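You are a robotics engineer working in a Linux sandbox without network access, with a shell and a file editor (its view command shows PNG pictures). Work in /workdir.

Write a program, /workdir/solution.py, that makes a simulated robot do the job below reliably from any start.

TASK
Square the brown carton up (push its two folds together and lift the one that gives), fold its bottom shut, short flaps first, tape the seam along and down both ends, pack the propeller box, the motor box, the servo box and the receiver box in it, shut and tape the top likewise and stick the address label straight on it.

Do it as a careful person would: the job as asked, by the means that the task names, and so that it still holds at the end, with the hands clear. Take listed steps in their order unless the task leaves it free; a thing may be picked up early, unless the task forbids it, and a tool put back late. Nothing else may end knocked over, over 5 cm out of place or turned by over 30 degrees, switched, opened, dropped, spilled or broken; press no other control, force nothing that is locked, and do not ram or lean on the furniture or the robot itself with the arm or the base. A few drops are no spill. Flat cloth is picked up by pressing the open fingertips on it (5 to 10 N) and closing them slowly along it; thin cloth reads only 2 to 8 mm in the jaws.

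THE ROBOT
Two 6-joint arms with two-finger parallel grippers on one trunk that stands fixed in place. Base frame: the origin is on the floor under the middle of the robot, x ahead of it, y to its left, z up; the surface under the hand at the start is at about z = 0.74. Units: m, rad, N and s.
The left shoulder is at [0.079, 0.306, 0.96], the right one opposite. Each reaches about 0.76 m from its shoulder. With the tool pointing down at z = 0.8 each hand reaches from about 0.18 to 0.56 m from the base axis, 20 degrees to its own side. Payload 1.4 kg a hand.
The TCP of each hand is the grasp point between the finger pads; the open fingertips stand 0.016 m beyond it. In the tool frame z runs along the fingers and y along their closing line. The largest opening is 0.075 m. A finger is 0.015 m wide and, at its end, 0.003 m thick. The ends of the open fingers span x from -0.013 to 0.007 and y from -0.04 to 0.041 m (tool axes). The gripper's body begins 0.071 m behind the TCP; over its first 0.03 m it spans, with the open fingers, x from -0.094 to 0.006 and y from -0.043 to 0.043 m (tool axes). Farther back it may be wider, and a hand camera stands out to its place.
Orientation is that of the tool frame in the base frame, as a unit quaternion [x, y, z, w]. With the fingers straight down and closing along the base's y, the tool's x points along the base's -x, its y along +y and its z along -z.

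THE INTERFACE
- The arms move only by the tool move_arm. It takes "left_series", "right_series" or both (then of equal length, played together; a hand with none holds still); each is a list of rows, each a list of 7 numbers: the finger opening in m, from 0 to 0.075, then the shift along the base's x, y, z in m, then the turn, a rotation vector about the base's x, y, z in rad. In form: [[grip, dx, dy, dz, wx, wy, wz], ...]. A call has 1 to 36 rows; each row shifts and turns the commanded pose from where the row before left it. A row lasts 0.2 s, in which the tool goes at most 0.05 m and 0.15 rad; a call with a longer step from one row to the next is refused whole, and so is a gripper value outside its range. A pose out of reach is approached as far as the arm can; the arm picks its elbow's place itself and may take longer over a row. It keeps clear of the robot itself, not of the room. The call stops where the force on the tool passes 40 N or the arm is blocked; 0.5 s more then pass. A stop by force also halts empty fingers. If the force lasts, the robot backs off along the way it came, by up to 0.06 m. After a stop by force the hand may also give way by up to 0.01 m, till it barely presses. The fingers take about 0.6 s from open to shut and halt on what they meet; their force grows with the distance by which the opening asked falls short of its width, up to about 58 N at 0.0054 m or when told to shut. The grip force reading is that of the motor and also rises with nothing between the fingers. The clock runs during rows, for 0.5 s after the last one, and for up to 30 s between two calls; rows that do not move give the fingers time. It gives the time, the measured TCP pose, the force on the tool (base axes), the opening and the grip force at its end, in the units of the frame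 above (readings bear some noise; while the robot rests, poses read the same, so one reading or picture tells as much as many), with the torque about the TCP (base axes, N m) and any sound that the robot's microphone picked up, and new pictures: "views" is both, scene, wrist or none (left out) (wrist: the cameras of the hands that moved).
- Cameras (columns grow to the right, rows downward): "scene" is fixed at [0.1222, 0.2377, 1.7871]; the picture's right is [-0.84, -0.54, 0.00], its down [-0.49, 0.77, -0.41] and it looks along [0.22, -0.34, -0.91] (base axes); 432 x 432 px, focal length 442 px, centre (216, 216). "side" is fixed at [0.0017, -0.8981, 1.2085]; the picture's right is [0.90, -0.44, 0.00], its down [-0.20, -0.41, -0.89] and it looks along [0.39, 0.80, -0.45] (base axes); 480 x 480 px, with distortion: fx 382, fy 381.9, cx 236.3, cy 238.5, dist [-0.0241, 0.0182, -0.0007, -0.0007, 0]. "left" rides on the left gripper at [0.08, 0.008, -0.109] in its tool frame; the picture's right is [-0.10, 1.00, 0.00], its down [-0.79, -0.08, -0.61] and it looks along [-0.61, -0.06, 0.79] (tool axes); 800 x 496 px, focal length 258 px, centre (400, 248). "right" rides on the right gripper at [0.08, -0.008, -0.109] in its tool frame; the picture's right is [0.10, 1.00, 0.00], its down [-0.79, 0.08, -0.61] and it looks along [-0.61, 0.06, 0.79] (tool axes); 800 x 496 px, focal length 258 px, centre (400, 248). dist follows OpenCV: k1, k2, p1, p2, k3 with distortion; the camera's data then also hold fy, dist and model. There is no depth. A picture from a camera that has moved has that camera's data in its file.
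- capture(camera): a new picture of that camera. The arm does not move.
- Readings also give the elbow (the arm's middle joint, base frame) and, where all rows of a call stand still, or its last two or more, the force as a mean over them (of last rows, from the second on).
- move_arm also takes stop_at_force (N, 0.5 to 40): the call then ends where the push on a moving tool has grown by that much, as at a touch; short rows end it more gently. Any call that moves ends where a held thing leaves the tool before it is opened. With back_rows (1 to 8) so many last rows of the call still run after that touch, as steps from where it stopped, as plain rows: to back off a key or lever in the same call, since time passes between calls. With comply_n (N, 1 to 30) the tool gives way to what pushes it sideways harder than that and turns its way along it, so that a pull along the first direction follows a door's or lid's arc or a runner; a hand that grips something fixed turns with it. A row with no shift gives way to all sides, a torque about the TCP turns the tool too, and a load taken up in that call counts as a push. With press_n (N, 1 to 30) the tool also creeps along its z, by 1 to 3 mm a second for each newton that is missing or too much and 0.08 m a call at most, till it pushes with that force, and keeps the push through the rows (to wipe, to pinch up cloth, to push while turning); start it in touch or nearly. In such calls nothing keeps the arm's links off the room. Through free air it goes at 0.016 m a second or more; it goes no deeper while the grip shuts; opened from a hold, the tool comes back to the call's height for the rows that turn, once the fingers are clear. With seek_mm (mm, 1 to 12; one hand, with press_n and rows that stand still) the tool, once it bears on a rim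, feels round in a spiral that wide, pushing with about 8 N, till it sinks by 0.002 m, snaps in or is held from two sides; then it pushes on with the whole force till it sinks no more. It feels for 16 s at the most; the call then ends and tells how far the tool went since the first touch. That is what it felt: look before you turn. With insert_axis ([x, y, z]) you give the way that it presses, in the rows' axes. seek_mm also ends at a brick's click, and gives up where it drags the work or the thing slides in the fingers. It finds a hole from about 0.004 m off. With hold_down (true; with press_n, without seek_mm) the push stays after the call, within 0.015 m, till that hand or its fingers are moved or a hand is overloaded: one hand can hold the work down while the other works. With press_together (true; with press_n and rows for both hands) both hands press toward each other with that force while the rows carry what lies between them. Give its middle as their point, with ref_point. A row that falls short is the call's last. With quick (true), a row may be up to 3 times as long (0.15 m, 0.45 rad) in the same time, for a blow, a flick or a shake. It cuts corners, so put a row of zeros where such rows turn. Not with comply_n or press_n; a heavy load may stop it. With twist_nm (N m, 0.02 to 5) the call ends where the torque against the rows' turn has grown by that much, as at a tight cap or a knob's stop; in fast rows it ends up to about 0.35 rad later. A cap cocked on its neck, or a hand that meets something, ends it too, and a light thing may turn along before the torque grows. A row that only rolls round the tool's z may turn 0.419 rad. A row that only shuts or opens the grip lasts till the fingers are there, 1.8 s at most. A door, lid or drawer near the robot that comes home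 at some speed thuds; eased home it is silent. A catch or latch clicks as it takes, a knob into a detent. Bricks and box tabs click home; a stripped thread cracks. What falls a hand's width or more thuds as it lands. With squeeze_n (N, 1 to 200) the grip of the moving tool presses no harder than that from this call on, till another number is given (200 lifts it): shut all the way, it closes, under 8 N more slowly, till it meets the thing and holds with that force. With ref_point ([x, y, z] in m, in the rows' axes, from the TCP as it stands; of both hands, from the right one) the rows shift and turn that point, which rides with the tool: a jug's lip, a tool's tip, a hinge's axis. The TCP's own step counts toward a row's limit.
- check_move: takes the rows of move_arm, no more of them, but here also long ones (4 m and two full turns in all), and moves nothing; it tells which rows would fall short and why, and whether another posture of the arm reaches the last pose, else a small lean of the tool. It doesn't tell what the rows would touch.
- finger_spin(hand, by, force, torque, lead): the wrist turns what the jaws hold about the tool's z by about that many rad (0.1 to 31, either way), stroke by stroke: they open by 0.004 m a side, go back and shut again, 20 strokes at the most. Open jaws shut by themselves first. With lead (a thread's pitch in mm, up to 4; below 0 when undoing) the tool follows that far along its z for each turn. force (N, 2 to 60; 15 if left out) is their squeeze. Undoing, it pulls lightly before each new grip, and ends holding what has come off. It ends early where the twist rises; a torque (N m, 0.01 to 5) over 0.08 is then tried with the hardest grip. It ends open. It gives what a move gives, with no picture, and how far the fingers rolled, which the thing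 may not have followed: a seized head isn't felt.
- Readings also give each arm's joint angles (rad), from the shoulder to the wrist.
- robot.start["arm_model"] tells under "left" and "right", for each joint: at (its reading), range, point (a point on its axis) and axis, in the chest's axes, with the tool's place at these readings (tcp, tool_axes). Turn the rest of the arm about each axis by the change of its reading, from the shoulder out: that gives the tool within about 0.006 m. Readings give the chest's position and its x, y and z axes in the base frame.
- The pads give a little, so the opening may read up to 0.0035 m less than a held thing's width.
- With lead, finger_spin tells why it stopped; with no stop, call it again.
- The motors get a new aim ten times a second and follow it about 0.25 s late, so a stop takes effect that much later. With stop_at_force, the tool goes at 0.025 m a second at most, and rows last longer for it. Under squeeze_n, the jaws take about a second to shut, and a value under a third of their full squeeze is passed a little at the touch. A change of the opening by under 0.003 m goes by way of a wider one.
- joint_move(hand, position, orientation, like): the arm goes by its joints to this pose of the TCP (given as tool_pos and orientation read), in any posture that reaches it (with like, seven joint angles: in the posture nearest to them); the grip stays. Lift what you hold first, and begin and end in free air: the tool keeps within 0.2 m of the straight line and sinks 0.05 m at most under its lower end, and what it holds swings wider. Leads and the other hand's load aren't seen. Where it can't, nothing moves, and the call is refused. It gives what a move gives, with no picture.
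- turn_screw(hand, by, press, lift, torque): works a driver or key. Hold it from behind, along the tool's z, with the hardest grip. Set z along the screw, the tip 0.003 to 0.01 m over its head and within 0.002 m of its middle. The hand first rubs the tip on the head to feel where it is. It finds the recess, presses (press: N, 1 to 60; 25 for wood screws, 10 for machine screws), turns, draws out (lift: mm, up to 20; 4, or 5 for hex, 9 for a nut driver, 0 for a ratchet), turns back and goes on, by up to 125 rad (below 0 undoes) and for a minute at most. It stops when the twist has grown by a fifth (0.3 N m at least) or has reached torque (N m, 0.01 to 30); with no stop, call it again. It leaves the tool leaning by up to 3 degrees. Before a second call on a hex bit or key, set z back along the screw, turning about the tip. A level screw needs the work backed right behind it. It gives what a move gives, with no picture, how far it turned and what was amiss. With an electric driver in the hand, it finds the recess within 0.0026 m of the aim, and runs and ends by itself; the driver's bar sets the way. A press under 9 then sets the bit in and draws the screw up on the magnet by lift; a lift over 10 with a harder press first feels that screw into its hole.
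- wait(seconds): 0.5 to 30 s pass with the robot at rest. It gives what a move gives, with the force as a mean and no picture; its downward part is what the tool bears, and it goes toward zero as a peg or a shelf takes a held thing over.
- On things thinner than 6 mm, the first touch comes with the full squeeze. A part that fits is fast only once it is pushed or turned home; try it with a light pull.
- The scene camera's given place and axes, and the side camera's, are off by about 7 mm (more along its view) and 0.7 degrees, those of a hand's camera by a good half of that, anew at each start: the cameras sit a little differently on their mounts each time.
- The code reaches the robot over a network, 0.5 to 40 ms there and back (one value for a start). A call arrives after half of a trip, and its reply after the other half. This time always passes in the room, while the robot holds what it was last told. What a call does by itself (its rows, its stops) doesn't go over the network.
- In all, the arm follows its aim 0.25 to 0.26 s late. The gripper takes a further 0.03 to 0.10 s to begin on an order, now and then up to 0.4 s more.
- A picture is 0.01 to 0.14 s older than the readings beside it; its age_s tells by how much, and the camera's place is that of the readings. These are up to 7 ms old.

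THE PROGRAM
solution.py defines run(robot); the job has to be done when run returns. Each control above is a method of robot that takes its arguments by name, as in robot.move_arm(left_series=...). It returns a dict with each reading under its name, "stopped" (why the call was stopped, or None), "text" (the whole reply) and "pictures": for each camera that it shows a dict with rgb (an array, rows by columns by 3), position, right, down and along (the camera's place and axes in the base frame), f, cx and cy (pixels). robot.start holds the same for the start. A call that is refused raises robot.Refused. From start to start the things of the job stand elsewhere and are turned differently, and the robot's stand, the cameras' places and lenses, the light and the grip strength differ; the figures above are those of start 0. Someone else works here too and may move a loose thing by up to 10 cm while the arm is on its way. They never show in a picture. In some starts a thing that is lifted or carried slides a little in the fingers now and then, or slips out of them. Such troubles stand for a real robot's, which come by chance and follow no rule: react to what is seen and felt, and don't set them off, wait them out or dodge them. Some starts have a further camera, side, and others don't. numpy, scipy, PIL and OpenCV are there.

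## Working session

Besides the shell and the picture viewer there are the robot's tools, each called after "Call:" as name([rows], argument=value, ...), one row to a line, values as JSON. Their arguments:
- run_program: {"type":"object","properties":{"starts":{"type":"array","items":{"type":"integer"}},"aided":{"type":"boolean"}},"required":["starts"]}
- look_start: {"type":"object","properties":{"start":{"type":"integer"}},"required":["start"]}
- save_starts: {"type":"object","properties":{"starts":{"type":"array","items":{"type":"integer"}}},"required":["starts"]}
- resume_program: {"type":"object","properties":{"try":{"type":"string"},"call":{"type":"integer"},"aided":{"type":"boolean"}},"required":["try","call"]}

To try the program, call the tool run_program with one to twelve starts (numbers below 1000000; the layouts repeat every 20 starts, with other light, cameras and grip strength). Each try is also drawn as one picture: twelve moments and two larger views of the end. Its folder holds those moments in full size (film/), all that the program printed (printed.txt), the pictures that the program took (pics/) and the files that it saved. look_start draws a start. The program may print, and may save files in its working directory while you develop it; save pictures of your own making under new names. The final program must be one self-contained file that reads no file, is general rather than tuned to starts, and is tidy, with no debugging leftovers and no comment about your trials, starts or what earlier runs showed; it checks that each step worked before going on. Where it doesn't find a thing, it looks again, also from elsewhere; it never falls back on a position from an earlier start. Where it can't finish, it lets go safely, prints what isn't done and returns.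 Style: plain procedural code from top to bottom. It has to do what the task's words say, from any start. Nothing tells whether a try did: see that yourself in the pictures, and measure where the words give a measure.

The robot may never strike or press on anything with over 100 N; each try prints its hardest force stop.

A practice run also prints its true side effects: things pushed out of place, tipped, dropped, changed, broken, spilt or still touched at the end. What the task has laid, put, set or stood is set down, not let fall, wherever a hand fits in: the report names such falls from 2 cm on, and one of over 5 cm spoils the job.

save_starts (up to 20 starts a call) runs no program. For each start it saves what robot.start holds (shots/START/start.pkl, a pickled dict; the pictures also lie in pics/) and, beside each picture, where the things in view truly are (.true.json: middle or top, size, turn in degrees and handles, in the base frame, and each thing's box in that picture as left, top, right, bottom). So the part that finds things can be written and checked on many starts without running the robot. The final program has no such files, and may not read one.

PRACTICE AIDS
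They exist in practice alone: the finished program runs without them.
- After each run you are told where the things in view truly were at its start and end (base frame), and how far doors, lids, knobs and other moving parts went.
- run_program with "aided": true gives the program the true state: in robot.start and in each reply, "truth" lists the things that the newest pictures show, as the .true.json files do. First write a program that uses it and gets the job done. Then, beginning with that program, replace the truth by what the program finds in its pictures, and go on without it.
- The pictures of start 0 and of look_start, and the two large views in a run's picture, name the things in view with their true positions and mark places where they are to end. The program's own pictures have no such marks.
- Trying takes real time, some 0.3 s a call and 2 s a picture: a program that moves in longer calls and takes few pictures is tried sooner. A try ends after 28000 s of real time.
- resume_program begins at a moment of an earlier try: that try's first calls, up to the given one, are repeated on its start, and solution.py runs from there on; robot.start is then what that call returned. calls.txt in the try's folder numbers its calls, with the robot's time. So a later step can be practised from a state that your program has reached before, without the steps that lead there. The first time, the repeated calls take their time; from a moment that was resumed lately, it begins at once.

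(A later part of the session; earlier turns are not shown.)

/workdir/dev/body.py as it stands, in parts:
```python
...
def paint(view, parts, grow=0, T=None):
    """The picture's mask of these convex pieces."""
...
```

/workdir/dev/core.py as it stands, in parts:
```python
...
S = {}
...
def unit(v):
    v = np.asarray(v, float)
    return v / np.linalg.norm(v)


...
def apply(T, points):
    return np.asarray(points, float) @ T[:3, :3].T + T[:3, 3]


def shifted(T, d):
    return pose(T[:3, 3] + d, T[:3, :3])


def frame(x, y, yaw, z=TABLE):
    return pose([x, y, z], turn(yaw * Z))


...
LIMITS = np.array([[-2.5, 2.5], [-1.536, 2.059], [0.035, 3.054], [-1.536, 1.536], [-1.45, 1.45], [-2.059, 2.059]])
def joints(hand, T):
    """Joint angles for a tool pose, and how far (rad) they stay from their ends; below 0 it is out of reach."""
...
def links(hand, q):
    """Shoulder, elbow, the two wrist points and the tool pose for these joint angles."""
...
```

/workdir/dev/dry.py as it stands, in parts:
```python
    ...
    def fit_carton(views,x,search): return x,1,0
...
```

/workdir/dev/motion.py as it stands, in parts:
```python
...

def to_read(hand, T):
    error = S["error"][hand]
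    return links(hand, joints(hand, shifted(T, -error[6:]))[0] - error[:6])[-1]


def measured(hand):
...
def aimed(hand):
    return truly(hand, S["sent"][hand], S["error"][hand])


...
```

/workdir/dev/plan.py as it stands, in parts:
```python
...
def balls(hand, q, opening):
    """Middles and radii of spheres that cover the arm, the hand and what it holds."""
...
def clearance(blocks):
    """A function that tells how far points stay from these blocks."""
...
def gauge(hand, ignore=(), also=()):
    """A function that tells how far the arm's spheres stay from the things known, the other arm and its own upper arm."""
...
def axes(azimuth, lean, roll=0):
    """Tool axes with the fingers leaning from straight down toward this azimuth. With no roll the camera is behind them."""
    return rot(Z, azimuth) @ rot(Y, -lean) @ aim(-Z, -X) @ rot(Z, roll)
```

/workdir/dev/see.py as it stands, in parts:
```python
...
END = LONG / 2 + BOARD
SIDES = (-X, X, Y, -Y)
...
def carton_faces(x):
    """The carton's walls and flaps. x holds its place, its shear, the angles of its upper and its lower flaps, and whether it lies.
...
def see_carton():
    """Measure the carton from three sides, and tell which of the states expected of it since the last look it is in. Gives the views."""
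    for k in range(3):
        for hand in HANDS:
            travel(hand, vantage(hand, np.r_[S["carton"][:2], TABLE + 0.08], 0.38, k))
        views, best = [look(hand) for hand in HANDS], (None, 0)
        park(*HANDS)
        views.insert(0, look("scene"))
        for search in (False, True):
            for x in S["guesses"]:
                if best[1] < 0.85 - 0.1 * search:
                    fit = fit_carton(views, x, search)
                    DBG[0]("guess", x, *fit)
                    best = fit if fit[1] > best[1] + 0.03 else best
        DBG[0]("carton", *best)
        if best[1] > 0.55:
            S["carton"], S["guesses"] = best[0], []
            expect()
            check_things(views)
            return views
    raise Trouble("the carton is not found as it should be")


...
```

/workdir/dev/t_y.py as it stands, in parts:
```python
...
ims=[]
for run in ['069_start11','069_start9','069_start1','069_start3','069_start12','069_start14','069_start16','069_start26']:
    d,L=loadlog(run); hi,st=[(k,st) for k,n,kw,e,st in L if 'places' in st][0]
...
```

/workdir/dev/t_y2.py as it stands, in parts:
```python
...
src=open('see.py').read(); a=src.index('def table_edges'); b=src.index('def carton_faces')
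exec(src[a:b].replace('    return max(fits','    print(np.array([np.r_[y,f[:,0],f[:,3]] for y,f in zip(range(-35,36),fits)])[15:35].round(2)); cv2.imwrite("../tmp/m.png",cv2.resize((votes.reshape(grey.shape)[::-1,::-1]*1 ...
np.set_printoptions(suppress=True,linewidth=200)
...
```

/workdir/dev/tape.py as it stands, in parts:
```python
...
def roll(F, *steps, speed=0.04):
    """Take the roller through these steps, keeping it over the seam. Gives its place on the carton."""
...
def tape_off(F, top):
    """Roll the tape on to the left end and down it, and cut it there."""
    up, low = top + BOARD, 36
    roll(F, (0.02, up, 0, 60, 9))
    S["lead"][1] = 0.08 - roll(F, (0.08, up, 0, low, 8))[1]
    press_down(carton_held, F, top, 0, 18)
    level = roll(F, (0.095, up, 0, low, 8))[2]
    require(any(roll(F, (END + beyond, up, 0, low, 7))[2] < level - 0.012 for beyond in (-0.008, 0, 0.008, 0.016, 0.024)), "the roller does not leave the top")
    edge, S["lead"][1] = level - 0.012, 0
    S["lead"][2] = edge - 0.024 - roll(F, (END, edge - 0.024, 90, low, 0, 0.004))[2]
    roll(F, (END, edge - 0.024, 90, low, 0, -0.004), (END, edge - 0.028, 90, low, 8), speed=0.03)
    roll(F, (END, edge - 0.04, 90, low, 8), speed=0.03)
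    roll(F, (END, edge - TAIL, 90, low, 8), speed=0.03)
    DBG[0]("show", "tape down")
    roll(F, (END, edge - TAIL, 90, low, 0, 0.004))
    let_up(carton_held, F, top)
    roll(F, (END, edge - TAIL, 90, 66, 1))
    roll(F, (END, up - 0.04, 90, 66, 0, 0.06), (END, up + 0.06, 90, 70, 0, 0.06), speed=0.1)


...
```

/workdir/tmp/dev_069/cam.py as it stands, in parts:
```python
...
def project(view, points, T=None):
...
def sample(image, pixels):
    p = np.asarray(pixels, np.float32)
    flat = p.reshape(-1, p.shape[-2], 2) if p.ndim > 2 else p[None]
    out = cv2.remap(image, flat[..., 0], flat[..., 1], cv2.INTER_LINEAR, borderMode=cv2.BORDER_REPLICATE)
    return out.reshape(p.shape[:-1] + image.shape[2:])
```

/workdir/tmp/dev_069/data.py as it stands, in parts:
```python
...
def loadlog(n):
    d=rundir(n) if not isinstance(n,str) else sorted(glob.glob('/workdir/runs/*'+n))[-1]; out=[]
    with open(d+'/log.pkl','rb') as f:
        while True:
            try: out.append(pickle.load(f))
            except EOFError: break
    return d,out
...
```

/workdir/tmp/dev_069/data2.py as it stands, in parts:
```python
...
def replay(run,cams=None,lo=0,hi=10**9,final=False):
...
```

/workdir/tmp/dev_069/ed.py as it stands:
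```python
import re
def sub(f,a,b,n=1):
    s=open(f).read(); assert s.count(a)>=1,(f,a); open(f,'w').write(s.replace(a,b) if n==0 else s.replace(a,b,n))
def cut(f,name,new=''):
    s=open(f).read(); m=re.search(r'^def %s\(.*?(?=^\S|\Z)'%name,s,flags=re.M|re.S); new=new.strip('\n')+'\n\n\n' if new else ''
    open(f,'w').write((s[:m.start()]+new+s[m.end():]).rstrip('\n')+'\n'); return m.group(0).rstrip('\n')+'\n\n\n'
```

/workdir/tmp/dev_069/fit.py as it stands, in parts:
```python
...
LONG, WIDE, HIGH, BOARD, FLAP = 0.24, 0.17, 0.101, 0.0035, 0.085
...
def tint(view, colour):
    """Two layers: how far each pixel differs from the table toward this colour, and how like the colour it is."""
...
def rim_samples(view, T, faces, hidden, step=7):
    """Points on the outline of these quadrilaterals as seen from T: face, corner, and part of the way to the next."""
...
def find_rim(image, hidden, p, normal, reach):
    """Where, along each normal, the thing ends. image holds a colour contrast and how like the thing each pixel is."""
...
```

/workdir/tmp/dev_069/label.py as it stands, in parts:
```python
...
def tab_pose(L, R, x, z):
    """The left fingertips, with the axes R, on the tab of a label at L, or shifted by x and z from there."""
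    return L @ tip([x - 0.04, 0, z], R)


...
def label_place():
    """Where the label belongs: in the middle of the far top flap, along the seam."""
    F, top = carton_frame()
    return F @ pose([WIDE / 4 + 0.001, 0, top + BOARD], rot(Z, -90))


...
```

```bash
cd /workdir/dev; ./G 070_start42 245 276; echo; ./G 070_start42 745 762 | grep -v "^#.*settle"; echo; ./G 070_start58 660 674
```

```text
  > grip [ 0. -0.  0.] 0.96
#246 t=430 roll<tape_on R e=-1,-2,-11 a=2 F=3,-3,-4 g=21.9 
  > roll (-0.1235, 0.1375, -90, 120, 0, 0.018) [-0.001 -0.154  0.139] [0.001 0.    0.   ]
#247 t=430 roll<tape_on R e=-1,-2,-12 a=2 F=4,-2,-4 g=21.9 
  > roll (-0.1235, 0.1375, -90, 120, 0, 0.008) [-0.001 -0.144  0.137] [ 0.001  0.    -0.001]
#248 t=432 roll<tape_on R e=23,-25,-4 a=14 F=4,-8,-4 g=21.9  !['rip']
  > roll (-0.1235, 0.1375, -90, 120, 8) [-0.001 -0.125  0.142] [ 0.002  0.    -0.001]
  > show tape starts mid 0.391 -0.129 0.136 yaw -55 tilt 90 BB=90 FB=90 LB=90 LW=89 RB=90
#251 t=434 roll<tape_on R e=23,-23,-6 a=15 F=5,-6,-7 g=21.9  !['rip']
  > roll (-0.1235, 0.1695, -90, 120, 8) [ 0.001 -0.125  0.172] [ 0.001  0.    -0.001]
#252 t=435 roll<tape_on R e=20,-19,4 a=11 F=7,-6,0 g=21.9  !['rip']
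  > roll (-0.1235, 0.1835, -90, 112, 7) [ 0.003 -0.118  0.197] [-0.001  0.    -0.001]
#253 t=436 roll<tape_on R e=6,-5,-6 a=3 F=0,-0,-4 g=21.9 
  > roll (-0.1235, 0.1895, -90, 112, 7) [-0.014 -0.078  0.211] [ 0.008  0.    -0.001]
#254 t=438 roll<tape_on R e=-7,8,-4 a=7 F=2,0,4 g=21.9  !['rip']
  > roll (-0.1035, 0.1895, 0, 100, 0, 0.004) [ 0.015 -0.083  0.225] [-0.002  0.     0.   ]
#255 t=440 roll<tape_on R e=4,10,38 a=8 F=0,-0,16 g=21.9 
  > roll (-0.0995, 0.1895, 0, 90, 9) [ 0.015 -0.077  0.224] [-0.01  0.    0.  ]
#256 t=443 roll<tape_on R e=13,9,46 a=11 F=-0,0,11 g=22.0 
  > roll (-0.07, 0.1895, 0, 82, 9) [ 0.014 -0.065  0.222] [-0.019  0.     0.   ]
#257 t=444 roll<tape_on R e=16,4,50 a=12 F=2,-1,8 g=21.9 
  > roll (-0.04, 0.1895, 0, 80, 9) [ 0.005 -0.052  0.223] [-0.022  0.     0.   ]
#258 t=446 let_up<tape_on L e=3,-4,-1 a=1 F=0,1,-1 g=59.6 
#259 t=450 travel<park L e=2,2,1 a=1 F=1,0,-0 g=59.6 
#260 t=453 roll<tape_off R e=8,4,35 a=8 F=2,-0,9 g=21.9  !['rip, rip']
  > roll (0.02, 0.1895, 0, 60, 9) [-0.012  0.008  0.216] [-0.015  0.     0.   ]
#261 t=457 roll<tape_off R e=4,-10,-2 a=8 F=1,-3,3 g=22.2 
  > roll (0.08, 0.1895, 0, 36, 8) [-0.023  0.067  0.201] [-0.001  0.     0.   ]
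#262 t=460 travel<hover L e=-0,5,-4 a=1 F=-4,2,-1 g=0.1 
#263 t=461 settle<hover L e=1,2,-2 a=1 F=-4,1,-2 g=0.1 
#264 t=462 settle<hover L e=1,1,-3 a=1 F=3,-0,0 g=0.1 
#265 t=465 press_down<tape_off L e=11,-30,34 a=11 F=-1,-0,20 g=0.1 
#266 t=466 roll<tape_off R e=4,-10,1 a=8 F=-1,-4,2 g=22.1  !['snap, rip']
  > roll (0.095, 0.1895, 0, 36, 8) [-0.008  0.097  0.202] [0.004 0.013 0.   ]
#267 t=468 roll<tape_off R e=4,-8,0 a=7 F=1,-3,2 g=21.8  !['rip']
  > roll (0.11549999999999999, 0.1895, 0, 36, 7) [-0.     0.119  0.203] [0.004 0.013 0.   ]
#268 t=469 roll<tape_off R e=5,-8,2 a=6 F=0,-4,1 g=21.8 
  > roll (0.1235, 0.1895, 0, 36, 7) [0.002 0.128 0.203] [0.003 0.013 0.   ]
#269 t=470 roll<tape_off R e=4,-6,2 a=6 F=1,-3,2 g=21.8  !['rip']
  > roll (0.1315, 0.1895, 0, 36, 7) [0.002 0.138 0.204] [0.002 0.013 0.   ]
#270 t=470 roll<tape_off R e=4,-6,3 a=6 F=1,-3,0 g=21.8 
  > roll (0.1395, 0.1895, 0, 36, 7) [0.002 0.147 0.204] [0.001 0.013 0.   ]
#271 t=471 roll<tape_off R e=5,-5,2 a=6 F=2,-3,2 g=21.8 
  > roll (0.1475, 0.1895, 0, 36, 7) [0.001 0.155 0.204] [-0.     0.013  0.   ]
Trouble: the roller does not leave the top
  > TROUBLE the roller does not leave the top @ require<tape_off<tape_seam<tape<attempt
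  > show trouble mid 0.388 -0.131 0.136 yaw -55 tilt 90 BB=90 FB=90 LB=91 LW=89 RB=90
#274 t=473 withdraw<back_off L e=2,-2,6 a=2 F=1,0,5 g=0.1 
#275 t=474 withdraw<back_off L e=1,-5,11 a=3 F=1,-1,4 g=14.9 
#276 t=476 withdraw<back_off L e=3,-2,0 a=0 F=-0,-0,-2 g=14.7 

#745 t=1252 let_up<tape_on L e=0,-3,2 a=1 F=-0,0,-2 g=60.0 
#746 t=1256 travel<park L e=4,-2,-1 a=1 F=2,0,0 g=60.0 
#747 t=1259 roll<tape_off R e=-0,-0,10 a=2 F=0,-3,4 g=21.6  !['rip, rip, rip']
  > roll (0.02, 0.10800000000000001, 0, 60, 9) [-0.006  0.015  0.113] [0.011 0.    0.   ]
#748 t=1263 roll<tape_off R e=-1,-5,-2 a=4 F=-0,-4,2 g=21.6  !['rip, rip']
  > roll (0.08, 0.10800000000000001, 0, 36, 8) [0.006 0.084 0.11 ] [0.007 0.    0.   ]
#749 t=1266 travel<hover L e=-2,9,-3 a=2 F=-4,2,-0 g=0.0 
#753 t=1272 press_down<tape_off L e=4,-26,30 a=10 F=2,-0,20 g=0.0 
#754 t=1273 roll<tape_off R e=-0,-2,0 a=3 F=-1,-4,0 g=21.6 
  > roll (0.095, 0.10800000000000001, 0, 36, 8) [0.008 0.101 0.11 ] [ 0.002 -0.004  0.   ]
#755 t=1274 roll<tape_off R e=-1,1,0 a=2 F=-1,-3,-1 g=21.6 
  > roll (0.11549999999999999, 0.10800000000000001, 0, 36, 7) [0.006 0.125 0.111] [-0.001 -0.004  0.   ]
#756 t=1275 roll<tape_off R e=-1,3,-2 a=1 F=-0,-3,-4 g=21.6 
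  > roll (0.1235, 0.10800000000000001, 0, 36, 7) [0.003 0.142 0.103] [-0.003 -0.004  0.   ]
#757 t=1276 roll<tape_off R e=-2,5,-4 a=2 F=-0,-4,-4 g=21.6 
  > roll (0.1315, 0.10800000000000001, 0, 36, 7) [0.002 0.154 0.1  ] [-0.005 -0.004  0.   ]
#758 t=1277 roll<tape_off R e=-4,5,-5 a=2 F=0,-4,-4 g=21.6 
  > roll (0.1395, 0.10800000000000001, 0, 36, 7) [0.    0.163 0.099] [-0.005 -0.004  0.   ]
#759 t=1278 roll<tape_off R e=-3,4,-4 a=2 F=1,-4,-4 g=21.6 
  > roll (0.1475, 0.10800000000000001, 0, 36, 7) [0.    0.171 0.099] [-0.005 -0.004  0.   ]
Trouble: the roller does not leave the top
  > TROUBLE the roller does not leave the top @ require<tape_off<tape_seam<tape<attempt
  > show trouble mid 0.381 -0.130 0.052 yaw -64 tilt 90 BB=90 BT=90 FB=90 FT=90 LT=90 LW=89 RT=90
#762 t=1279 withdraw<back_off L e=0,-3,5 a=1 F=-1,0,4 g=0.0 

#660 t=1134 roll<tape_off R e=-0,-1,13 a=3 F=0,-2,3 g=21.7  !['rip, rip']
  > roll (0.02, 0.10800000000000001, 0, 60, 9) [-0.005  0.015  0.113] [0.012 0.    0.   ]
#661 t=1138 roll<tape_off R e=-3,-8,-2 a=4 F=0,-2,2 g=21.7  !['rip, rip, rip']
  > roll (0.08, 0.10800000000000001, 0, 36, 8) [0.003 0.082 0.11 ] [0.011 0.    0.   ]
#662 t=1142 travel<hover L e=-1,5,-2 a=1 F=-5,2,-1 g=0.2 
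#663 t=1142 settle<hover L e=0,2,-0 a=1 F=-4,3,-0 g=0.2 
#664 t=1143 settle<hover L e=1,1,1 a=1 F=2,0,1 g=0.2 
#665 t=1147 press_down<tape_off L e=8,-29,33 a=10 F=-1,-1,19 g=0.2 
#666 t=1148 roll<tape_off R e=-3,-6,-0 a=4 F=0,-3,1 g=21.7  !['rip']
  > roll (0.095, 0.10800000000000001, 0, 36, 8) [0.006 0.1   0.11 ] [ 0.008 -0.002  0.   ]
#667 t=1149 roll<tape_off R e=-3,-4,-0 a=2 F=1,-2,1 g=21.7  !['rip']
  > roll (0.11549999999999999, 0.10800000000000001, 0, 36, 7) [0.004 0.123 0.111] [ 0.005 -0.002  0.   ]
#668 t=1150 roll<tape_off R e=-3,-4,-1 a=3 F=0,-3,1 g=21.7 
  > roll (0.1235, 0.10800000000000001, 0, 36, 7) [0.002 0.13  0.111] [ 0.004 -0.002  0.   ]
#669 t=1151 roll<tape_off R e=-5,-2,-5 a=1 F=1,-2,-3 g=21.7 
  > roll (0.1315, 0.10800000000000001, 0, 36, 7) [0.001 0.148 0.101] [ 0.003 -0.002  0.   ]
#670 t=1152 roll<tape_off R e=-4,1,-5 a=2 F=0,-2,-4 g=21.7 
  > roll (0.1395, 0.10800000000000001, 0, 36, 7) [0.003 0.161 0.099] [ 0.001 -0.002  0.   ]
#671 t=1153 roll<tape_off R e=-5,1,-4 a=2 F=0,-3,-4 g=21.7 
  > roll (0.1475, 0.10800000000000001, 0, 36, 7) [0.001 0.171 0.099] [ 0.    -0.002  0.   ]
Trouble: the roller does not leave the top
  > TROUBLE the roller does not leave the top @ require<tape_off<tape_seam<tape<attempt
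  > show trouble mid 0.386 -0.164 0.052 yaw -63 tilt 90 BT=90 FT=90 LT=90 LW=88 RT=90
#674 t=1154 withdraw<back_off L e=1,-3,5 a=1 F=-3,2,2 g=0.2 
```

```bash
cd /workdir/dev; cat t_z.py; cat mont.py; ls ../runs/070_start42/p2[4-9]*; ./G 070_start42 276 375 | grep -v "^#" | cut -c1-150 | head -50
```

```text
from data import *
from main import *
for run in ['069_start26','069_start14','069_start16','068_start2','068_start6']:
    d,L=loadlog(run); last=None
    for k,name,kw,e,st in L:
        if 'left_tool_pos' in e: last=e
        T={t['name']:t for t in e.get('truth',[])}
        if name=='capture' and kw['camera']=='scene' and 'right' in st['held'] and st['held']['right'][0]=='gun' and 'red tape gun' in T and 'brown carton' in T and 'brown carton back wall' in T and st['held']['right'][1]==(0,-10,0):
            S.update(st); S['reading']=last
            G=measured('right')@inv(gun_grip()); c=np.array(T['red tape gun']['centre']); m=(np.array(T['brown carton']['centre'])+T['brown carton back wall']['centre'])/2
            Ft=frame(m[0],m[1],np.radians(T['brown carton']['yaw']+90)); F=carton_frame()[0]
            print(run,k,'true gun in model gun',apply(inv(G),c).round(4),'true gun x in true carton %.4f'%apply(inv(Ft),c)[0],'model in model %.4f'%apply(inv(F),G[:3,3])[0],'carton err %.4f'%apply(inv(F),m)[0],'roll',G[:3,2]@F[:3,1:3].round(2))
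"""mont.py RUN cols width item...  item = number[:x0,y0,x1,y1] ; wrist pictures are turned by 180 degrees"""
import sys,glob
from PIL import Image, ImageDraw
run=sorted(glob.glob(f"/workdir/runs/*{sys.argv[1]}"))[-1] if "start" in sys.argv[1] else sorted(glob.glob(f"/workdir/runs/{int(sys.argv[1]):03d}_*"))[0] if sys.argv[1].isdigit() else sorted(glob.glob("/workdir/runs/*"))[-1]
cols=int(sys.argv[2]); W=int(sys.argv[3]); ims=[]
items=sys.argv[4:]
if len(items)==1 and items[0].split(':')[0] in('scene','side','left','right','all'):
    cam,_,cr=items[0].partition(':')
    items=[f.split('/')[-1][:-4]+':'+cr for f in sorted(glob.glob(run+'/p[0-9]*.png')) if (cam=='all' or cam in f.split('/')[-1]) and 'p000' not in f]
for it in items:
    n,_,crop=it.partition(':')
    fs=sorted(glob.glob(f'{run}/p{int(n):03d}_*.png')) if n.isdigit() else sorted(glob.glob(f'{run}/pics/{n}*.png')+glob.glob(f'{run}/{n}*.png'))
    for f in fs:
        im=Image.open(f).convert('RGB')
        if im.width==800: im=im.rotate(180)
        if crop: im=im.crop([int(v) for v in crop.split(',')])
        im=im.resize((W,int(im.height*W/im.width)),Image.LANCZOS)
        ImageDraw.Draw(im).text((3,3),f.split('/')[-1][:-4],fill=(255,255,0)); ims.append(im)
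ims=ims or [Image.new("RGB",(W,20))]
rows=[ims[i:i+cols] for i in range(0,len(ims),cols)]
M=Image.new('RGB',(W*cols,sum(max(i.height for i in r) for r in rows))); y=0
for r in rows:
    for k,i in enumerate(r): M.paste(i,(k*W,y))
    y+=max(i.height for i in r)
M.save('/workdir/tmp/m.png'); print(M.size)
../runs/070_start42/p240_scene.png
../runs/070_start42/p245_right.png
../runs/070_start42/p249_scene.png
../runs/070_start42/p250_side.png
../runs/070_start42/p272_scene.png
../runs/070_start42/p273_side.png
../runs/070_start42/p285_left.png
../runs/070_start42/p286_right.png
../runs/070_start42/p289_scene.png
    guess 0.390 -0.132 yaw 34.5 sh -1 up [90 90 90 90] lo [0 1 0 0]  -> 0.387 -0.133 yaw 34.5 sh -1 up [90 90 90 90] lo [2 0 1 0]  0.89
  > carton 0.387 -0.133 yaw 34.5 sh -1 up [90 90 90 90] lo [2 0 1 0]  share 0.89 | TRUE mid 0.388 -0.131 0.136 yaw -55 tilt 90 BB=90 FB=90 FT=2 LB=91 
    guess 0.387 -0.133 yaw 34.5 sh -1 up [90 90 90 90] lo [2 0 1 0]  -> 0.388 -0.133 yaw 34.4 sh -1 up [90 90 90 90] lo [2 0 0 0]  0.79
  > carton 0.388 -0.133 yaw 34.4 sh -1 up [90 90 90 90] lo [2 0 0 0]  share 0.79 | TRUE mid 0.388 -0.131 0.136 yaw -55 tilt 90 BB=90 FB=90 FT=2 LB=91 
  > taped [0. 0. 1.] 0.4167
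  > taped [0. 0. 1.] 1.0
  > taped [-0.565  0.825  0.   ] 0.0
  > taped [-0.565  0.825  0.   ] 0.0
  > room gun 0.1499
  > room propeller box 0.0917
  > room motor box 0.1083
  > room servo box 0.1918
  > room receiver box 0.0833
  > spot gun [ 0.296 -0.505 -0.002] 0.60 0.76 [0.002 0.002 0.005] | err [ 2. -7.] -0 z 0.029 age 0
  > move gun right (180, 0, 0) [ 0.34  -0.4    0.698] (180, 0, 0)
  > spot gun [ 0.293 -0.505  0.011] 0.55 0.66 [0.002 0.002 0.005] | err [-1. -7.] 1 z 0.029 age 0
  > shut gun 0.0218
  > spot gun [ 0.342 -0.402  0.687] 0.51 0.69 [0.002 0.002 0.005] | err [-4. -5.] -1 z 0.029 age 0
  > spot gun [ 0.35  -0.401  0.676] 0.63 0.90 [0.002 0.002 0.005] | err [ 4. -4.] -1 z 0.029 age 0
  > shut gun 0.0218
  > bare 0
  > grip [-0.002 -0.     0.001] 0.9623
  > roll (-0.1235, 0.1375, -90, 120, 0, 0.018) [-0.001 -0.152  0.138] [0. 0. 0.]
  > roll (-0.1235, 0.1375, -90, 120, 0, 0.008) [-0.001 -0.141  0.137] [ 0.001  0.    -0.   ]
  > roll (-0.1235, 0.1375, -90, 120, 8) [-0.001 -0.13   0.138] [ 0.002  0.    -0.   ]
  > show tape starts mid 0.392 -0.134 0.136 yaw -55 tilt 90 BB=90 FB=90 LB=91 LW=88 RB=90
  > roll (-0.1235, 0.1695, -90, 120, 8) [ 0.001 -0.131  0.168] [ 0.001  0.    -0.   ]
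  > roll (-0.1235, 0.1835, -90, 112, 7) [ 0.002 -0.13   0.188] [-0.  0. -0.]
  > roll (-0.1235, 0.1895, -90, 112, 7) [ 0.001 -0.117  0.202] [-0.001  0.    -0.   ]
  > roll (-0.1035, 0.1895, 0, 100, 0, 0.004) [-0.    -0.102  0.21 ] [-0.001  0.     0.   ]
  > roll (-0.0995, 0.1895, 0, 90, 9) [-0.001 -0.096  0.199] [0. 0. 0.]
  > roll (-0.07, 0.1895, 0, 82, 9) [-0.002 -0.069  0.198] [0.002 0.    0.   ]
  > roll (-0.04, 0.1895, 0, 80, 9) [-0.001 -0.044  0.197] [0.002 0.    0.   ]
  > roll (0.02, 0.1895, 0, 60, 9) [-0.005  0.017  0.196] [0.005 0.    0.   ]
  > roll (0.08, 0.1895, 0, 36, 8) [-0.001  0.079  0.193] [0.006 0.    0.   ]
```

```bash
cd /workdir/dev; python3 mont.py 070_start42 3 480 245 249:90,60,350,320 250:130,60,390,320 272:90,60,350,320 273:130,60,390,320 285; ./G 070_start42 232 246 | cut -c1-120
```

```text
(1440, 960)
  > spot gun [ 0.263 -0.505 -0.001] 0.67 0.88 [0.002 0.002 0.005] | err [ 1. -8.] -1 z 0.029 age 0
#233 t=405 take<fetch R e=-1,4,1 a=1 F=-2,2,1 g=74.8 
#234 t=406 settle<take R e=0,3,2 a=1 F=-1,1,1 g=74.8 
#235 t=407 take<fetch R e=-0,3,2 a=1 F=-1,-1,2 g=74.8 
#236 t=408 take<fetch R e=0,1,1 a=0 F=0,0,4 g=21.9 
  > shut gun 0.0219
#237 t=410 take<fetch R e=-5,-3,-5 a=2 F=-0,0,-6 g=21.9 
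#238 t=418 travel<tape_on R e=-2,-4,-9 a=4 F=-0,0,-3 g=21.9 
#239 t=419 travel<tape_on R e=1,-6,-7 a=3 F=-2,2,-3 g=21.9 
  > bare 0
#241 t=424 travel<hover L e=-3,-3,2 a=2 F=-0,-1,2 g=59.8 
#242 t=424 settle<hover L e=-0,-1,-0 a=1 F=1,-2,1 g=59.8 
#243 t=425 settle<hover L e=-0,-0,-1 a=1 F=1,-1,1 g=59.8 
#244 t=428 press_down<tape_on L e=22,-31,29 a=11 F=-2,2,20 g=59.4 
  > grip [ 0. -0.  0.] 0.96
#246 t=430 roll<tape_on R e=-1,-2,-11 a=2 F=3,-3,-4 g=21.9 
  > roll (-0.1235, 0.1375, -90, 120, 0, 0.018) [-0.001 -0.154  0.139] [0.001 0.    0.   ]
```

View /workdir/tmp/m.png

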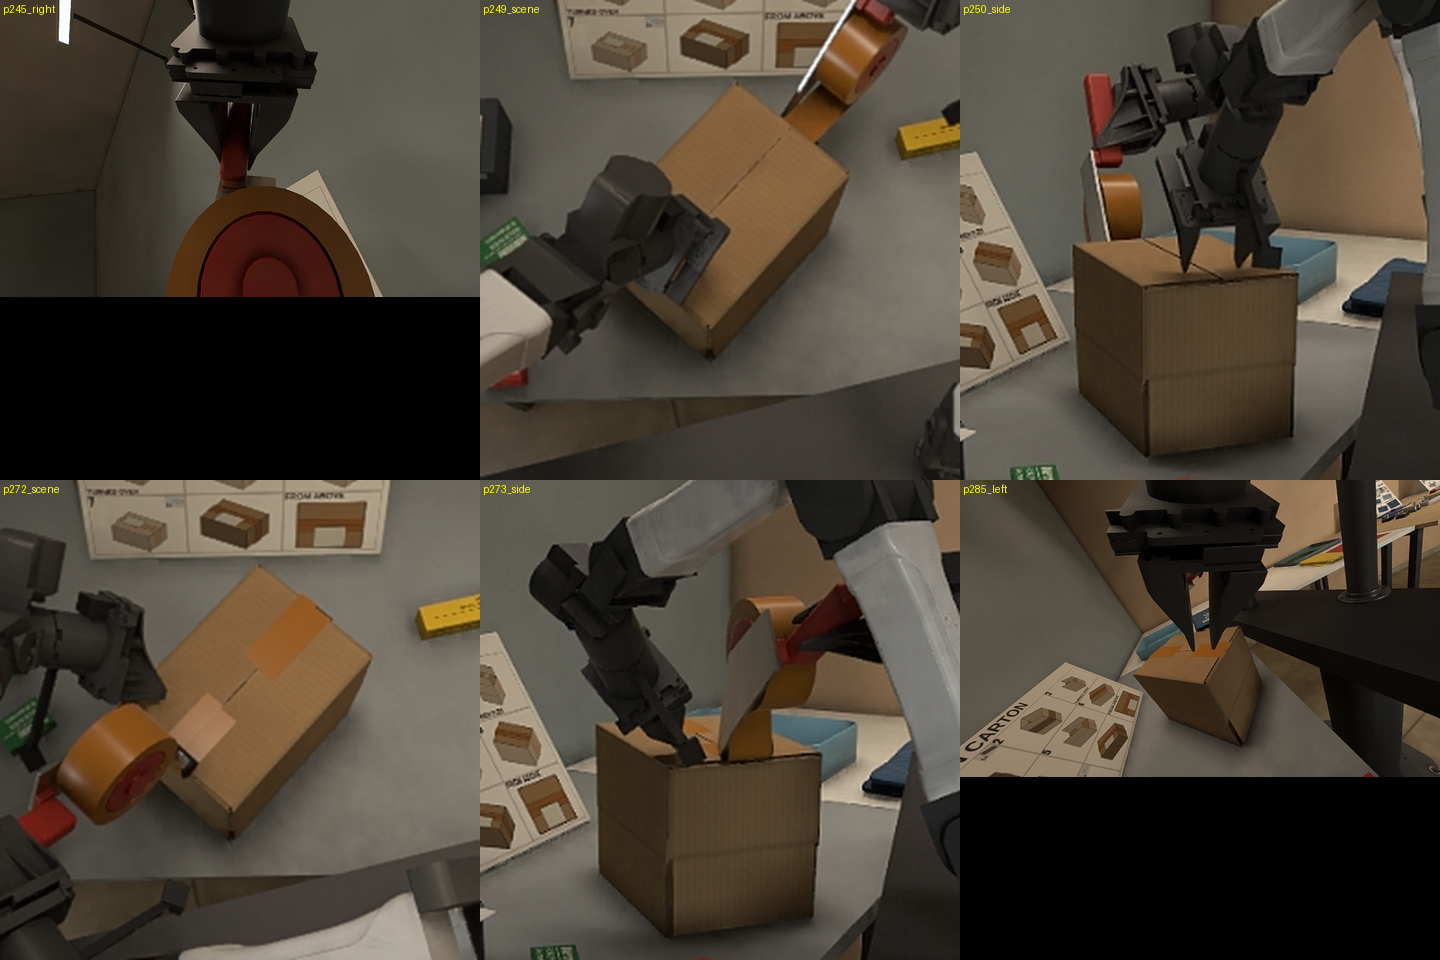

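```bash
cd /workdir/dev; python3 - <<'E'
from ed import *
sub('tape.py','roll(F, (END + beyond, up, 0, low, 7))[2] < level - 0.012','roll(F, (END + beyond, up, 0, low, 7, -0.002))[2] < level - 0.008')
E
./G 070_start44 | grep -E "move|spot gun" | cut -c1-130; ./G 070_start44 322 331; python3 - <<'E'
from data import *
from main import *
d,L=loadlog('070_start44')
for k,name,kw,e,st in L:
    if k in (326,327,328,329) and 'text' in e: print(k,e['text'][:420].replace('\n',' '), e['right_joint angles'],e['right_tool_pos'])
E
./G 070_start45 186 190 | cut -c1-170;  ./G 070_start45 172 187 | grep -E "guess|carton" | cut -c1-170
```

```text
44  > spot gun [ 0.307 -0.491 -0.386] 1.10 0.95 [0.001 0.001 0.005] | err [ 2. -3.] 1 z 0.029 age 0
53  > move gun right (180, -10, 0) [ 0.3  -0.62 -0.  ] (180, -10, 0)
58  > spot gun [ 0.305 -0.489 -0.392] 0.63 0.79 [0.002 0.002 0.005] | err [ 0. -1.] 1 z 0.029 age 0
76  > spot gun [ 0.307 -0.609 -0.025] 0.47 0.89 [0.002 0.002 0.005] | err [-0.  2.] -0 z 0.029 age 0
77  > move propeller box right (180, 0, 0) [ 0.48  -0.5    1.047] (180, 0, 0)
102  > move servo box right (180, 0, 0) [ 0.2   -0.52   2.094] (0, 0, 0)
275  > spot gun [ 0.312 -0.614 -0.043] 0.63 0.86 [0.002 0.002 0.005] | err [ 5. -3.] -1 z 0.029 age 0
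#322 t=564 roll<tape_off R e=0,1,-6 a=1 F=-0,3,-4 g=21.5 
  > roll (0.1235, np.float64(0.13316437398590747), 90, 66, 1) [0.003 0.126 0.14 ] [-0.004  0.    -0.001]
#323 t=566 roll<tape_off R e=1,2,-7 a=1 F=0,0,-6 g=21.5  !['snap']
  > roll (0.1235, 0.2495, 90, 70, 0, 0.06) [0.003 0.196 0.255] [-0.006  0.    -0.001]
#324 t=576 travel<hover R e=-8,1,-5 a=3 F=-1,2,-5 g=21.5 
#325 t=579 travel<hover R e=-9,2,-5 a=3 F=0,1,-3 g=21.5 
#326 t=580 settle<hover R e=-12,1,-8 a=4 F=-1,2,-4 g=21.5 
#327 t=581 settle<hover R e=-13,0,-9 a=3 F=-1,2,-3 g=21.5  !['row 1 (row 1: joint 6 at its end (1 is at the shoulder); short by 0.005 m and 0.017 rad)']
Trouble: an arm fell short
  > TROUBLE an arm fell short @ play<settle<hover<put<put_away<tape_seam
  > show trouble yaw -55 tilt 90 RB=90
#330 t=582 withdraw<back_off L e=-0,1,-1 a=0 F=-0,-1,1 g=0.0 
#331 t=583 withdraw<back_off L e=-0,1,-1 a=0 F=-1,-2,-1 g=15.2 
326 t: 580.1 left_tool_pos: [0.2743, 0.4178, 0.9806] left_orientation: [-0.058, 0.996, -0.017, 0.072] left_force: [0.8, 0.0, 0.6] left_moment: [-0.02, -0.03, 0.03] left_finger_gap: 0.0 left_grip_force: 45.4 left_joint angles: [-0.497, -0.056, 0.0, 1.862, 1.22, 1.48, -0.377] left_elbow: [0.0639, 0.3014, 1.2227] right_tool_pos: [0.258, -0.636, 0.8125] right_orientation: [0.994, -0.057, 0.095, -0.012] right_force: [-1.4, 2. [-1.215, 0.506, 0.0, 1.939, 0.642, 1.388, 2.047] [0.258, -0.636, 0.8125]
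327 t: 580.8 left_tool_pos: [0.2743, 0.4178, 0.9806] left_orientation: [-0.058, 0.996, -0.017, 0.072] left_force: [0.5, 0.9, 0.1] left_moment: [-0.03, -0.02, 0.01] left_finger_gap: 0.0 left_grip_force: 45.0 left_joint angles: [-0.497, -0.056, 0.0, 1.862, 1.22, 1.48, -0.377] left_elbow: [0.0639, 0.3014, 1.2227] right_tool_pos: [0.2591, -0.6365, 0.8132] right_orientation: [0.993, -0.059, 0.099, -0.013] right_force: [-0.6,  [-1.216, 0.508, 0.0, 1.937, 0.642, 1.379, 2.049] [0.2591, -0.6365, 0.8132]
  > show trouble mid 0.385 -0.152 0.136 yaw -87 tilt 90 
#188 t=319 withdraw<back_off L e=-0,-1,-1 a=0 F=1,0,1 g=74.5 
#189 t=320 withdraw<back_off L e=-0,-1,-1 a=0 F=1,0,1 g=74.5 
#190 t=321 withdraw<back_off L e=2,-0,-1 a=1 F=-1,-1,-1 g=74.5 
#172 t=295 travel<see_carton L e=-1,4,-3 a=2 F=-3,2,-2 g=74.5 
#173 t=297 travel<see_carton R e=3,-2,1 a=2 F=1,-0,-1 g=0.0 
    guess 0.390 -0.155 yaw 3.0 sh 3 up [0 0 1 0] lo [ 5 -4  0  0]  -> 0.388 -0.155 yaw 3.3 sh 0 up [3 0 3 0] lo [ 1 -4  0  0]  0.51
    guess 0.333 -0.164 yaw -0.5 sh -3 up [-4  5  0  0] lo [0 0 1 0] L -> 0.341 -0.158 yaw -23.0 sh 1 up [-4  5 -1  5] lo [0 0 1 0] L 0.12
    guess 0.390 -0.155 yaw 3.0 sh 3 up [0 0 1 0] lo [ 5 -4  0  0]  -> 0.388 -0.155 yaw 3.3 sh 0 up [3 0 3 0] lo [ 1 -4  0  0]  0.50
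    guess 0.333 -0.164 yaw -0.5 sh -3 up [-4  5  0  0] lo [0 0 1 0] L -> 0.439 -0.211 yaw 4.4 sh 9 up [-5  5  0 -2] lo [0 1 1 0] L 0.11
  > carton 0.388 -0.155 yaw 3.3 sh 0 up [3 0 3 0] lo [ 1 -4  0  0]  share 0.51 | TRUE mid 0.385 -0.152 0.136 yaw -87 tilt 90 LW=90
#179 t=306 travel<see_carton L e=-0,2,-3 a=2 F=-2,-1,-1 g=74.5 
#180 t=310 travel<see_carton R e=-1,-5,3 a=2 F=-1,2,0 g=0.0 
    guess 0.390 -0.155 yaw 3.0 sh 3 up [0 0 1 0] lo [ 5 -4  0  0]  -> 0.386 -0.155 yaw 1.9 sh 1 up [ 3 -1  2  0] lo [ 1 -4  0  0]  0.46
    guess 0.333 -0.164 yaw -0.5 sh -3 up [-4  5  0  0] lo [0 0 1 0] L -> 0.328 -0.178 yaw 6.4 sh -1 up [-9  5  0  2] lo [0 0 1 0] L 0.04
    guess 0.390 -0.155 yaw 3.0 sh 3 up [0 0 1 0] lo [ 5 -4  0  0]  -> 0.386 -0.155 yaw 1.9 sh 1 up [ 3 -2  2  0] lo [ 1 -4  0  0]  0.46
    guess 0.333 -0.164 yaw -0.5 sh -3 up [-4  5  0  0] lo [0 0 1 0] L -> 0.437 -0.218 yaw 1.8 sh -3 up [-6  5  0  0] lo [0 0 1 0] L 0.17
  > carton 0.386 -0.155 yaw 1.9 sh 1 up [ 3 -1  2  0] lo [ 1 -4  0  0]  share 0.46 | TRUE mid 0.385 -0.152 0.136 yaw -87 tilt 90 LW=90
Trouble: the carton is not found as it should be
  > TROUBLE the carton is not found as it should be @ see_carton<clamp_and_carry<stand_up<attemptTraceback (most recent call last):
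  File "<stdin>", line 5, in <module>
KeyError: 'right_joint angles'
```

```bash
cd /workdir/dev; cat data2.py; cat > t_x.py <<'E'
from data2 import *
from main import *
import sys
run,lo,hi=sys.argv[1],int(sys.argv[2]),int(sys.argv[3])
vs=[v for v in replay(run,None,lo,hi) if v['camera']!='side']
x=S['guesses'][0] if S['guesses'] else S['carton']
x,share,_=fit_carton(vs[::-1],x,False); print(share)
ims=[]
for v in vs:
    faces=carton_faces(x); im=v['rgb'].copy()
    picks,p,normal=rim_samples(v,v['T'],faces,v['hidden']); shift,w=find_rim(tint(v,'brown'),v['hidden'],p,normal,2)
    for q,s,k in zip(p,shift,w): cv2.circle(im,tuple(q.round().astype(int)),2,(0,255,0) if k>0.3 and abs(s)<1.5 else (255,0,0),-1)
    like=(tint(v,'brown')[...,1]*255).astype(np.uint8); c=p.mean(0).astype(int); a=np.clip(c-170,0,np.array(im.shape[1::-1])-340)
    ims.append(np.vstack([im[a[1]:a[1]+340,a[0]:a[0]+340],np.dstack([like]*3)[a[1]:a[1]+340,a[0]:a[0]+340]])); print(v['camera'],v['grey'])
cv2.imwrite('../tmp/m.png',np.hstack(ims)[...,::-1])
E
python3 t_x.py 070_start45 174 178; for r in ../runs/070*; do echo $(basename $r) $(grep "> carton" $r/log.txt | sed 's/.*share \([0-9.]*\).*/\1/' | tr '\n' ' '); done
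```

```text
"""Replay logged pictures as views, with the calibration that the run had at its end (or at that call)."""
from data import *
from survey import *
def replay(run,cams=None,lo=0,hi=10**9,final=False):
    d,L=loadlog(run); last=None
    for k,name,kw,e,st in L:
        if 'left_tool_pos' in e: last=e
        if not lo<=k<=hi: continue
        for c,p in e['pictures'].items():
            if cams and c not in cams: continue
            im=cv2.imread(f'{d}/p{k:03d}_{c}.png')
            if im is None: continue
            S.update(load={h:NO_LOAD for h in HANDS}); S.update(L[-1][4] if final else st); S['reading']=last
            v=seen(c,dict(p,rgb=im[...,::-1].copy())); v['k']=k; v['truth']={t['name']:t for t in e.get('truth',[])}
            yield v
def start_view(i,c='scene'):
    d,T=shot(i)
    class R: start=d
    begin(R); v=seen(c,d['pictures'][c]); v['truth']=T; return v
def outline(v,faces,s=2,crop=None,col=(0,255,0),img=None):
    img=big(v,s) if img is None else img
    picks,p,n=rim_samples(v,v['T'],faces,v['hidden'],3)
    for q in p: cv2.circle(img,tuple((((q+0.5)*s-0.5)*16).astype(int)),10,col,-1,cv2.LINE_AA,4)
    if crop and len(p):
        lo=np.maximum((p.min(0)-crop)*s,0).astype(int); hi=((p.max(0)+crop)*s).astype(int); img=img[lo[1]:hi[1],lo[0]:hi[0]]
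    return img
0.5052910052910053
left [98.6548 87.5697 77.4242]
right [106.9694  98.6319  89.7397]
scene [98.5911 87.2852 78.5348]
070_start40 0.97 0.73 0.59 0.68 0.76 0.74 0.74 0.72 0.69 0.71 0.75 0.75 0.76 0.79 0.73 0.83 0.82
070_start42 0.86 0.89 0.82 0.77 0.90 0.89 0.79 0.82 0.83 0.86 0.86 0.85 0.85 0.87 0.86 0.93 0.94 0.91 0.90 0.87
070_start44 0.94 0.80 0.85 0.76 0.82 0.87 0.84 0.80 0.81
070_start45 0.70 0.49 0.51 0.46 0.49 0.52 0.48 0.49 0.49 0.49
070_start47 0.95 0.82 0.82 0.78 0.81 0.86 0.88 0.85 0.86 0.85 0.84 0.83 0.84 0.84 0.78 0.93 0.90 0.84
070_start48 0.85 0.80 0.71 0.70 0.82 0.76 0.77 0.79 0.80 0.81 0.84 0.83 0.79 0.90 0.83 0.75 0.75
070_start50 0.70 0.64 0.63 0.74 0.83 0.81 0.74 0.78 0.78 0.79 0.79 0.77 0.77 0.76 0.80 0.86 0.84 0.84
070_start53 0.95 0.83 0.79 0.71 0.75 0.89 0.85 0.76 0.84 0.84 0.83 0.86 0.84 0.85 0.92 0.93 0.89 0.84
070_start55 0.88 0.88 0.87 0.87
070_start57 0.68 0.75 0.60 0.68 0.77 0.79 0.79 0.74 0.82 0.79 0.80 0.77 0.87 0.91 0.86 0.85 0.78
070_start58 0.95 0.72 0.86 0.78 0.80 0.86 0.85 0.77 0.84 0.86 0.88 0.87 0.85 0.82 0.91 0.90 0.91 0.90 0.90 0.87
070_start59 0.73 0.81 0.62 0.66 0.75 0.72 0.72 0.73 0.76 0.67 0.72 0.75 0.71 0.74 0.78 0.81 0.88 0.89 0.86 0.87
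```

View /workdir/tmp/m.png

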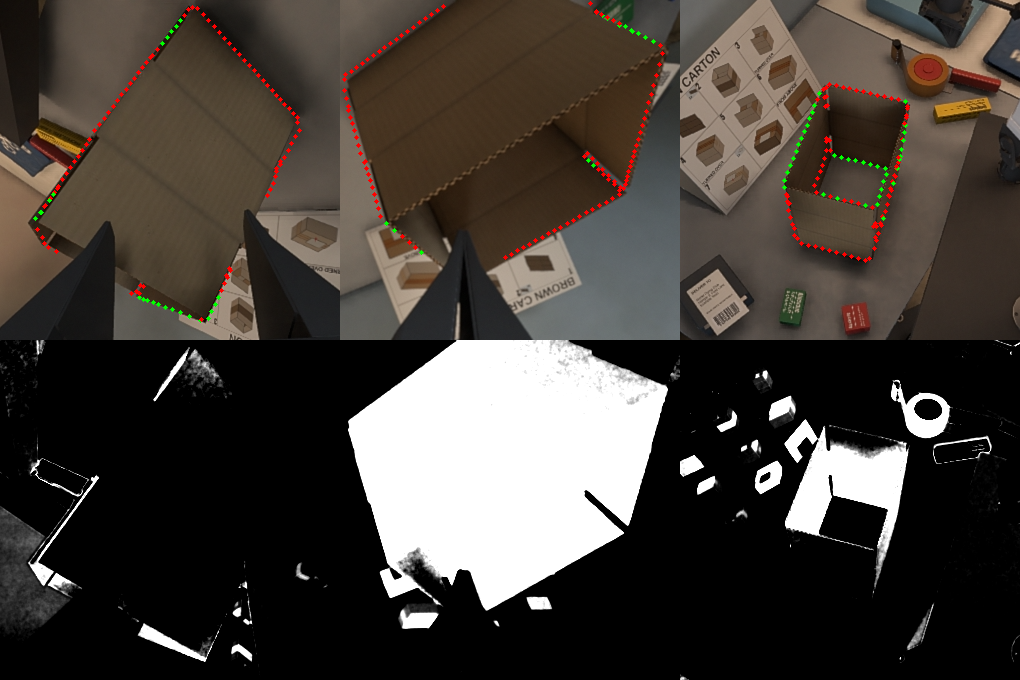

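```bash
cd /workdir/dev; cat > t_col2.py <<'E'
from data2 import *
from main import *
np.set_printoptions(precision=2,suppress=True,linewidth=200)
for run in ['070_start45','070_start40','070_start50','070_start57','070_start59','070_start48','069_start12','070_start47']:
    d,L=loadlog(run); k0=[k for k,n,kw,e,st in L if st.get('step')==2 and n=='capture' and kw['camera']=='left'][0]
    vs=[v for v in replay(run,None,k0,k0+4) if v['camera']!='side']
    x=fit_carton(vs[::-1],S['guesses'][0],False)[0]; F=frame(*x[:3]); out=[]
    for v in vs:
        lin=v['smooth']/v['grey']; uw=np.dstack([-np.diff(np.log(lin+0.03)),lin[...,1]]).astype(np.float32)
        for nm,n in zip('NFLR',SIDES):
            if unit(v['T'][:3,3]-apply(F,n*0.1+0.13*Z))@F[:3,:3]@n>0.2:
                P=apply(F,[n*(WIDE/2+BOARD,END,0)+np.abs(n[[1,0,2]])*a+z*Z for a in np.linspace(-.07,.07,9) for z in np.linspace(.02,.25,12)]); px=project(v,P); ok=(sample(v['hidden'],px)==0)
                out.append(f"{v['camera'][0]}{nm}{np.percentile(sample(uw,px)[ok],10,axis=0)[:2]}{np.median(sample(uw,px)[ok],0)}")
        P=apply(F,[[a,b,0] for a in np.linspace(-.15,.1,12) for b in(-.2,.16,.19)]); px=project(v,P); ok=(sample(v['hidden'],px)==0)&(sample(paint(v,carton_faces(x),4),px)==0)&((px>0)&(px<v['rgb'].shape[1::-1])).all(1)
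        if ok.any(): out.append(f"{v['camera'][0]}T{np.percentile(sample(uw,px)[ok],75,axis=0)}")
    print(run,*out)
E
python3 t_col2.py
```

```text
070_start45 lL[0.03 0.14][0.04 0.15 0.81] lT[-0.    0.    0.92] rR[0.26 0.4 ][0.28 0.43 0.59] rT[0.02 0.03 1.15] sL[0.04 0.14][0.05 0.15 0.81] sT[0.01 0.01 0.95]
070_start40 lL[0.06 0.17][0.07 0.19 0.5 ] lT[0.01 0.06 0.65] rR[0.24 0.39][0.26 0.41 0.48] rT[ 0.01 -0.01  1.09] sT[0.   0.01 0.8 ]
070_start50 lL[0.09 0.19][0.11 0.21 0.52] lT[0.   0.   0.99] rT[0.03 0.06 1.02] sT[0.02 0.02 0.94]
070_start57 lL[0.21 0.41][0.23 0.47 0.24] lT[0.01 0.15 0.79] rT[0.07 0.12 0.71] sT[0.05 0.11 0.76]
070_start59 lL[0.11 0.23][0.16 0.3  0.27] lT[0.01 0.   0.88] rT[0.14 0.25 0.72] sL[0.14 0.25][0.17 0.3  0.24] sT[0.01 0.01 0.79]
070_start48 lL[0.14 0.28][0.16 0.3  0.48] lT[-0.   -0.    0.95] rT[-0.01 -0.    0.87] sL[0.14 0.29][0.15 0.32 0.46] sT[0.   0.01 0.99]
069_start12 lL[0.05 0.12][0.08 0.15 0.44] lT[0.08 0.15 0.85] rT[0.13 0.24 0.62] sL[0.07 0.14][0.09 0.16 0.42] sT[0.02 0.02 0.93]
070_start47 lL[0.14 0.25][0.15 0.27 0.75] lT[0.01 0.02 0.98] rN[0.23 0.37][0.25 0.39 0.43] rT[0.01 0.01 1.11] sL[0.13 0.23][0.14 0.24 0.7 ] sT[0.   0.01 0.99]
```

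```bash
cd /workdir/dev; python3 - <<'E'
from ed import *
sub('see.py','if best[1] > 0.55:','if best[1] > 0.5 - 0.075 * k:')
sub('motion.py','''def to_read(hand, T):
    error = S["error"][hand]
    return links(hand, joints(hand, shifted(T, -error[6:]))[0] - error[:6])[-1]
''','''def to_read(hand, T):
    """What the tool reads when it is at T, or as near as the joints' ends allow."""
    error = S["error"][hand]
    return links(hand, np.clip(joints(hand, shifted(T, -error[6:]))[0] - error[:6], *(LIMITS + (0.015, -0.015)).T))[-1]
''')
E
python3 - <<'E'
import pickle
d=pickle.load(open('/workdir/shots/0/start.pkl','rb')); print([j['range'] for j in d['arm_model']['left']['joints']] if 'joints' in d['arm_model']['left'] else d['arm_model']['left'])
from data import *
from main import *
np.set_printoptions(precision=3,suppress=True,linewidth=200)
for run,k0 in (('070_start48',728),('070_start57',682),('070_start40',0),('070_start47',0),('070_start58',0)):
    d,L=loadlog(run)
    k0=k0 or [k for k,n,kw,e,st in L if len(st['load']['left'])==2][0]
    for k,n,kw,e,st in L:
        if 'left_tool_pos' in e: last=e
        if k==k0: break
    S.update(st); S['reading']=last; S['load']['left']=np.array([[0, 0, z, 0.04] for z in (0.04, 0.08)])
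    import re; sk,ro=map(int,re.findall(r'pitch \((.*), (.*)\)',open(d+'/log.txt').read())[0]); R=axes(sk,65,ro)
    for nm,T in (('now',aimed('left')),('goal',tab_pose(label_place(),R,0.02,0.075))):
        q,room=joints('left',T); P,r=balls('left',q,0); print(run,sk,ro,nm,q,round(room,2),{n:round(float((clearance(b)(P)-r).min()),3) for n,b in S['world'].items() if (clearance(b)(P)-r).min()<0.04},gauge('left')(P,r).min().round(3))
E
```

```text
{'at': [-0.32725, 0.10786, 0.0, 1.80938, 1.23342, 1.57917, -0.31625], 'range': [[-2.58309, 3.01942], [-1.53589, 2.05949], [0.0, 0.0], [0.03491, 3.05433], [-1.53589, 1.53589], [0.03491, 3.10669], [-2.05949, 2.05949]], 'point': [[0.06, 0.3, -0.0409], [0.0789, 0.3064, 0.0], [0.0789, 0.3064, 0.0], [0.1059, 0.3155, 0.2625], [0.3434, 0.3962, 0.2357], [0.3801, 0.4087, 0.1613], [0.3423, 0.3961, 0.1264]], 'axis': [[0.0, 0.0, -1.0], [-0.3214, 0.9469, 0.0], [0.0, 0.0, 0.0], [-0.3214, 0.9469, 0.0], [-0.3214, 0.9469, 0.0], [0.9469, 0.3214, -0.0091], [0.0113, -0.0051, 0.9999]], 'slides': [False, False, False, False, False, False, False], 'tcp': [0.2968, 0.3963, -0.0041], 'tool_axes': [[-0.9999, -0.0109, 0.0113], [-0.0109, 0.9999, 0.0052], [-0.0113, 0.0051, -0.9999]]}
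070_start48 -10 90 now [-0.672  0.384  2.129 -0.332  0.741  1.13 ] 0.71 {} 0.04
070_start48 -10 90 goal [-0.764  0.451  2.056 -0.433 -0.504  1.831] 0.23 {'carton': -0.04} -0.04
070_start57 0 90 now [-0.588  0.417  2.155 -0.539  0.327  1.412] 0.65 {'label': 0.035} 0.035
070_start57 0 90 goal [-0.864  0.471  2.043 -0.493 -0.238  1.684] 0.38 {'carton': -0.039} -0.039
070_start40 -10 90 now [-0.696  0.328  2.293 -0.598  0.264  1.445] 0.61 {'label': 0.036} 0.036
070_start40 -10 90 goal [-0.783  0.492  1.992 -0.419 -0.474  1.812] 0.25 {'carton': 0.006} 0.006
070_start47 0 90 now [-0.538  0.203  2.469 -0.644  0.287  1.433] 0.59 {'label': 0.036} 0.036
070_start47 0 90 goal [-0.868  0.46   2.06  -0.503 -0.212  1.671] 0.39 {'carton': 0.006} 0.006
070_start58 0 90 now [-0.266  0.187  2.455 -0.595 -0.398  1.768] 0.29 {'label': 0.04} 0.04
070_start58 0 90 goal [-0.88   0.431  2.108 -0.522 -0.199  1.665] 0.39 {'carton': 0.006} 0.006
```

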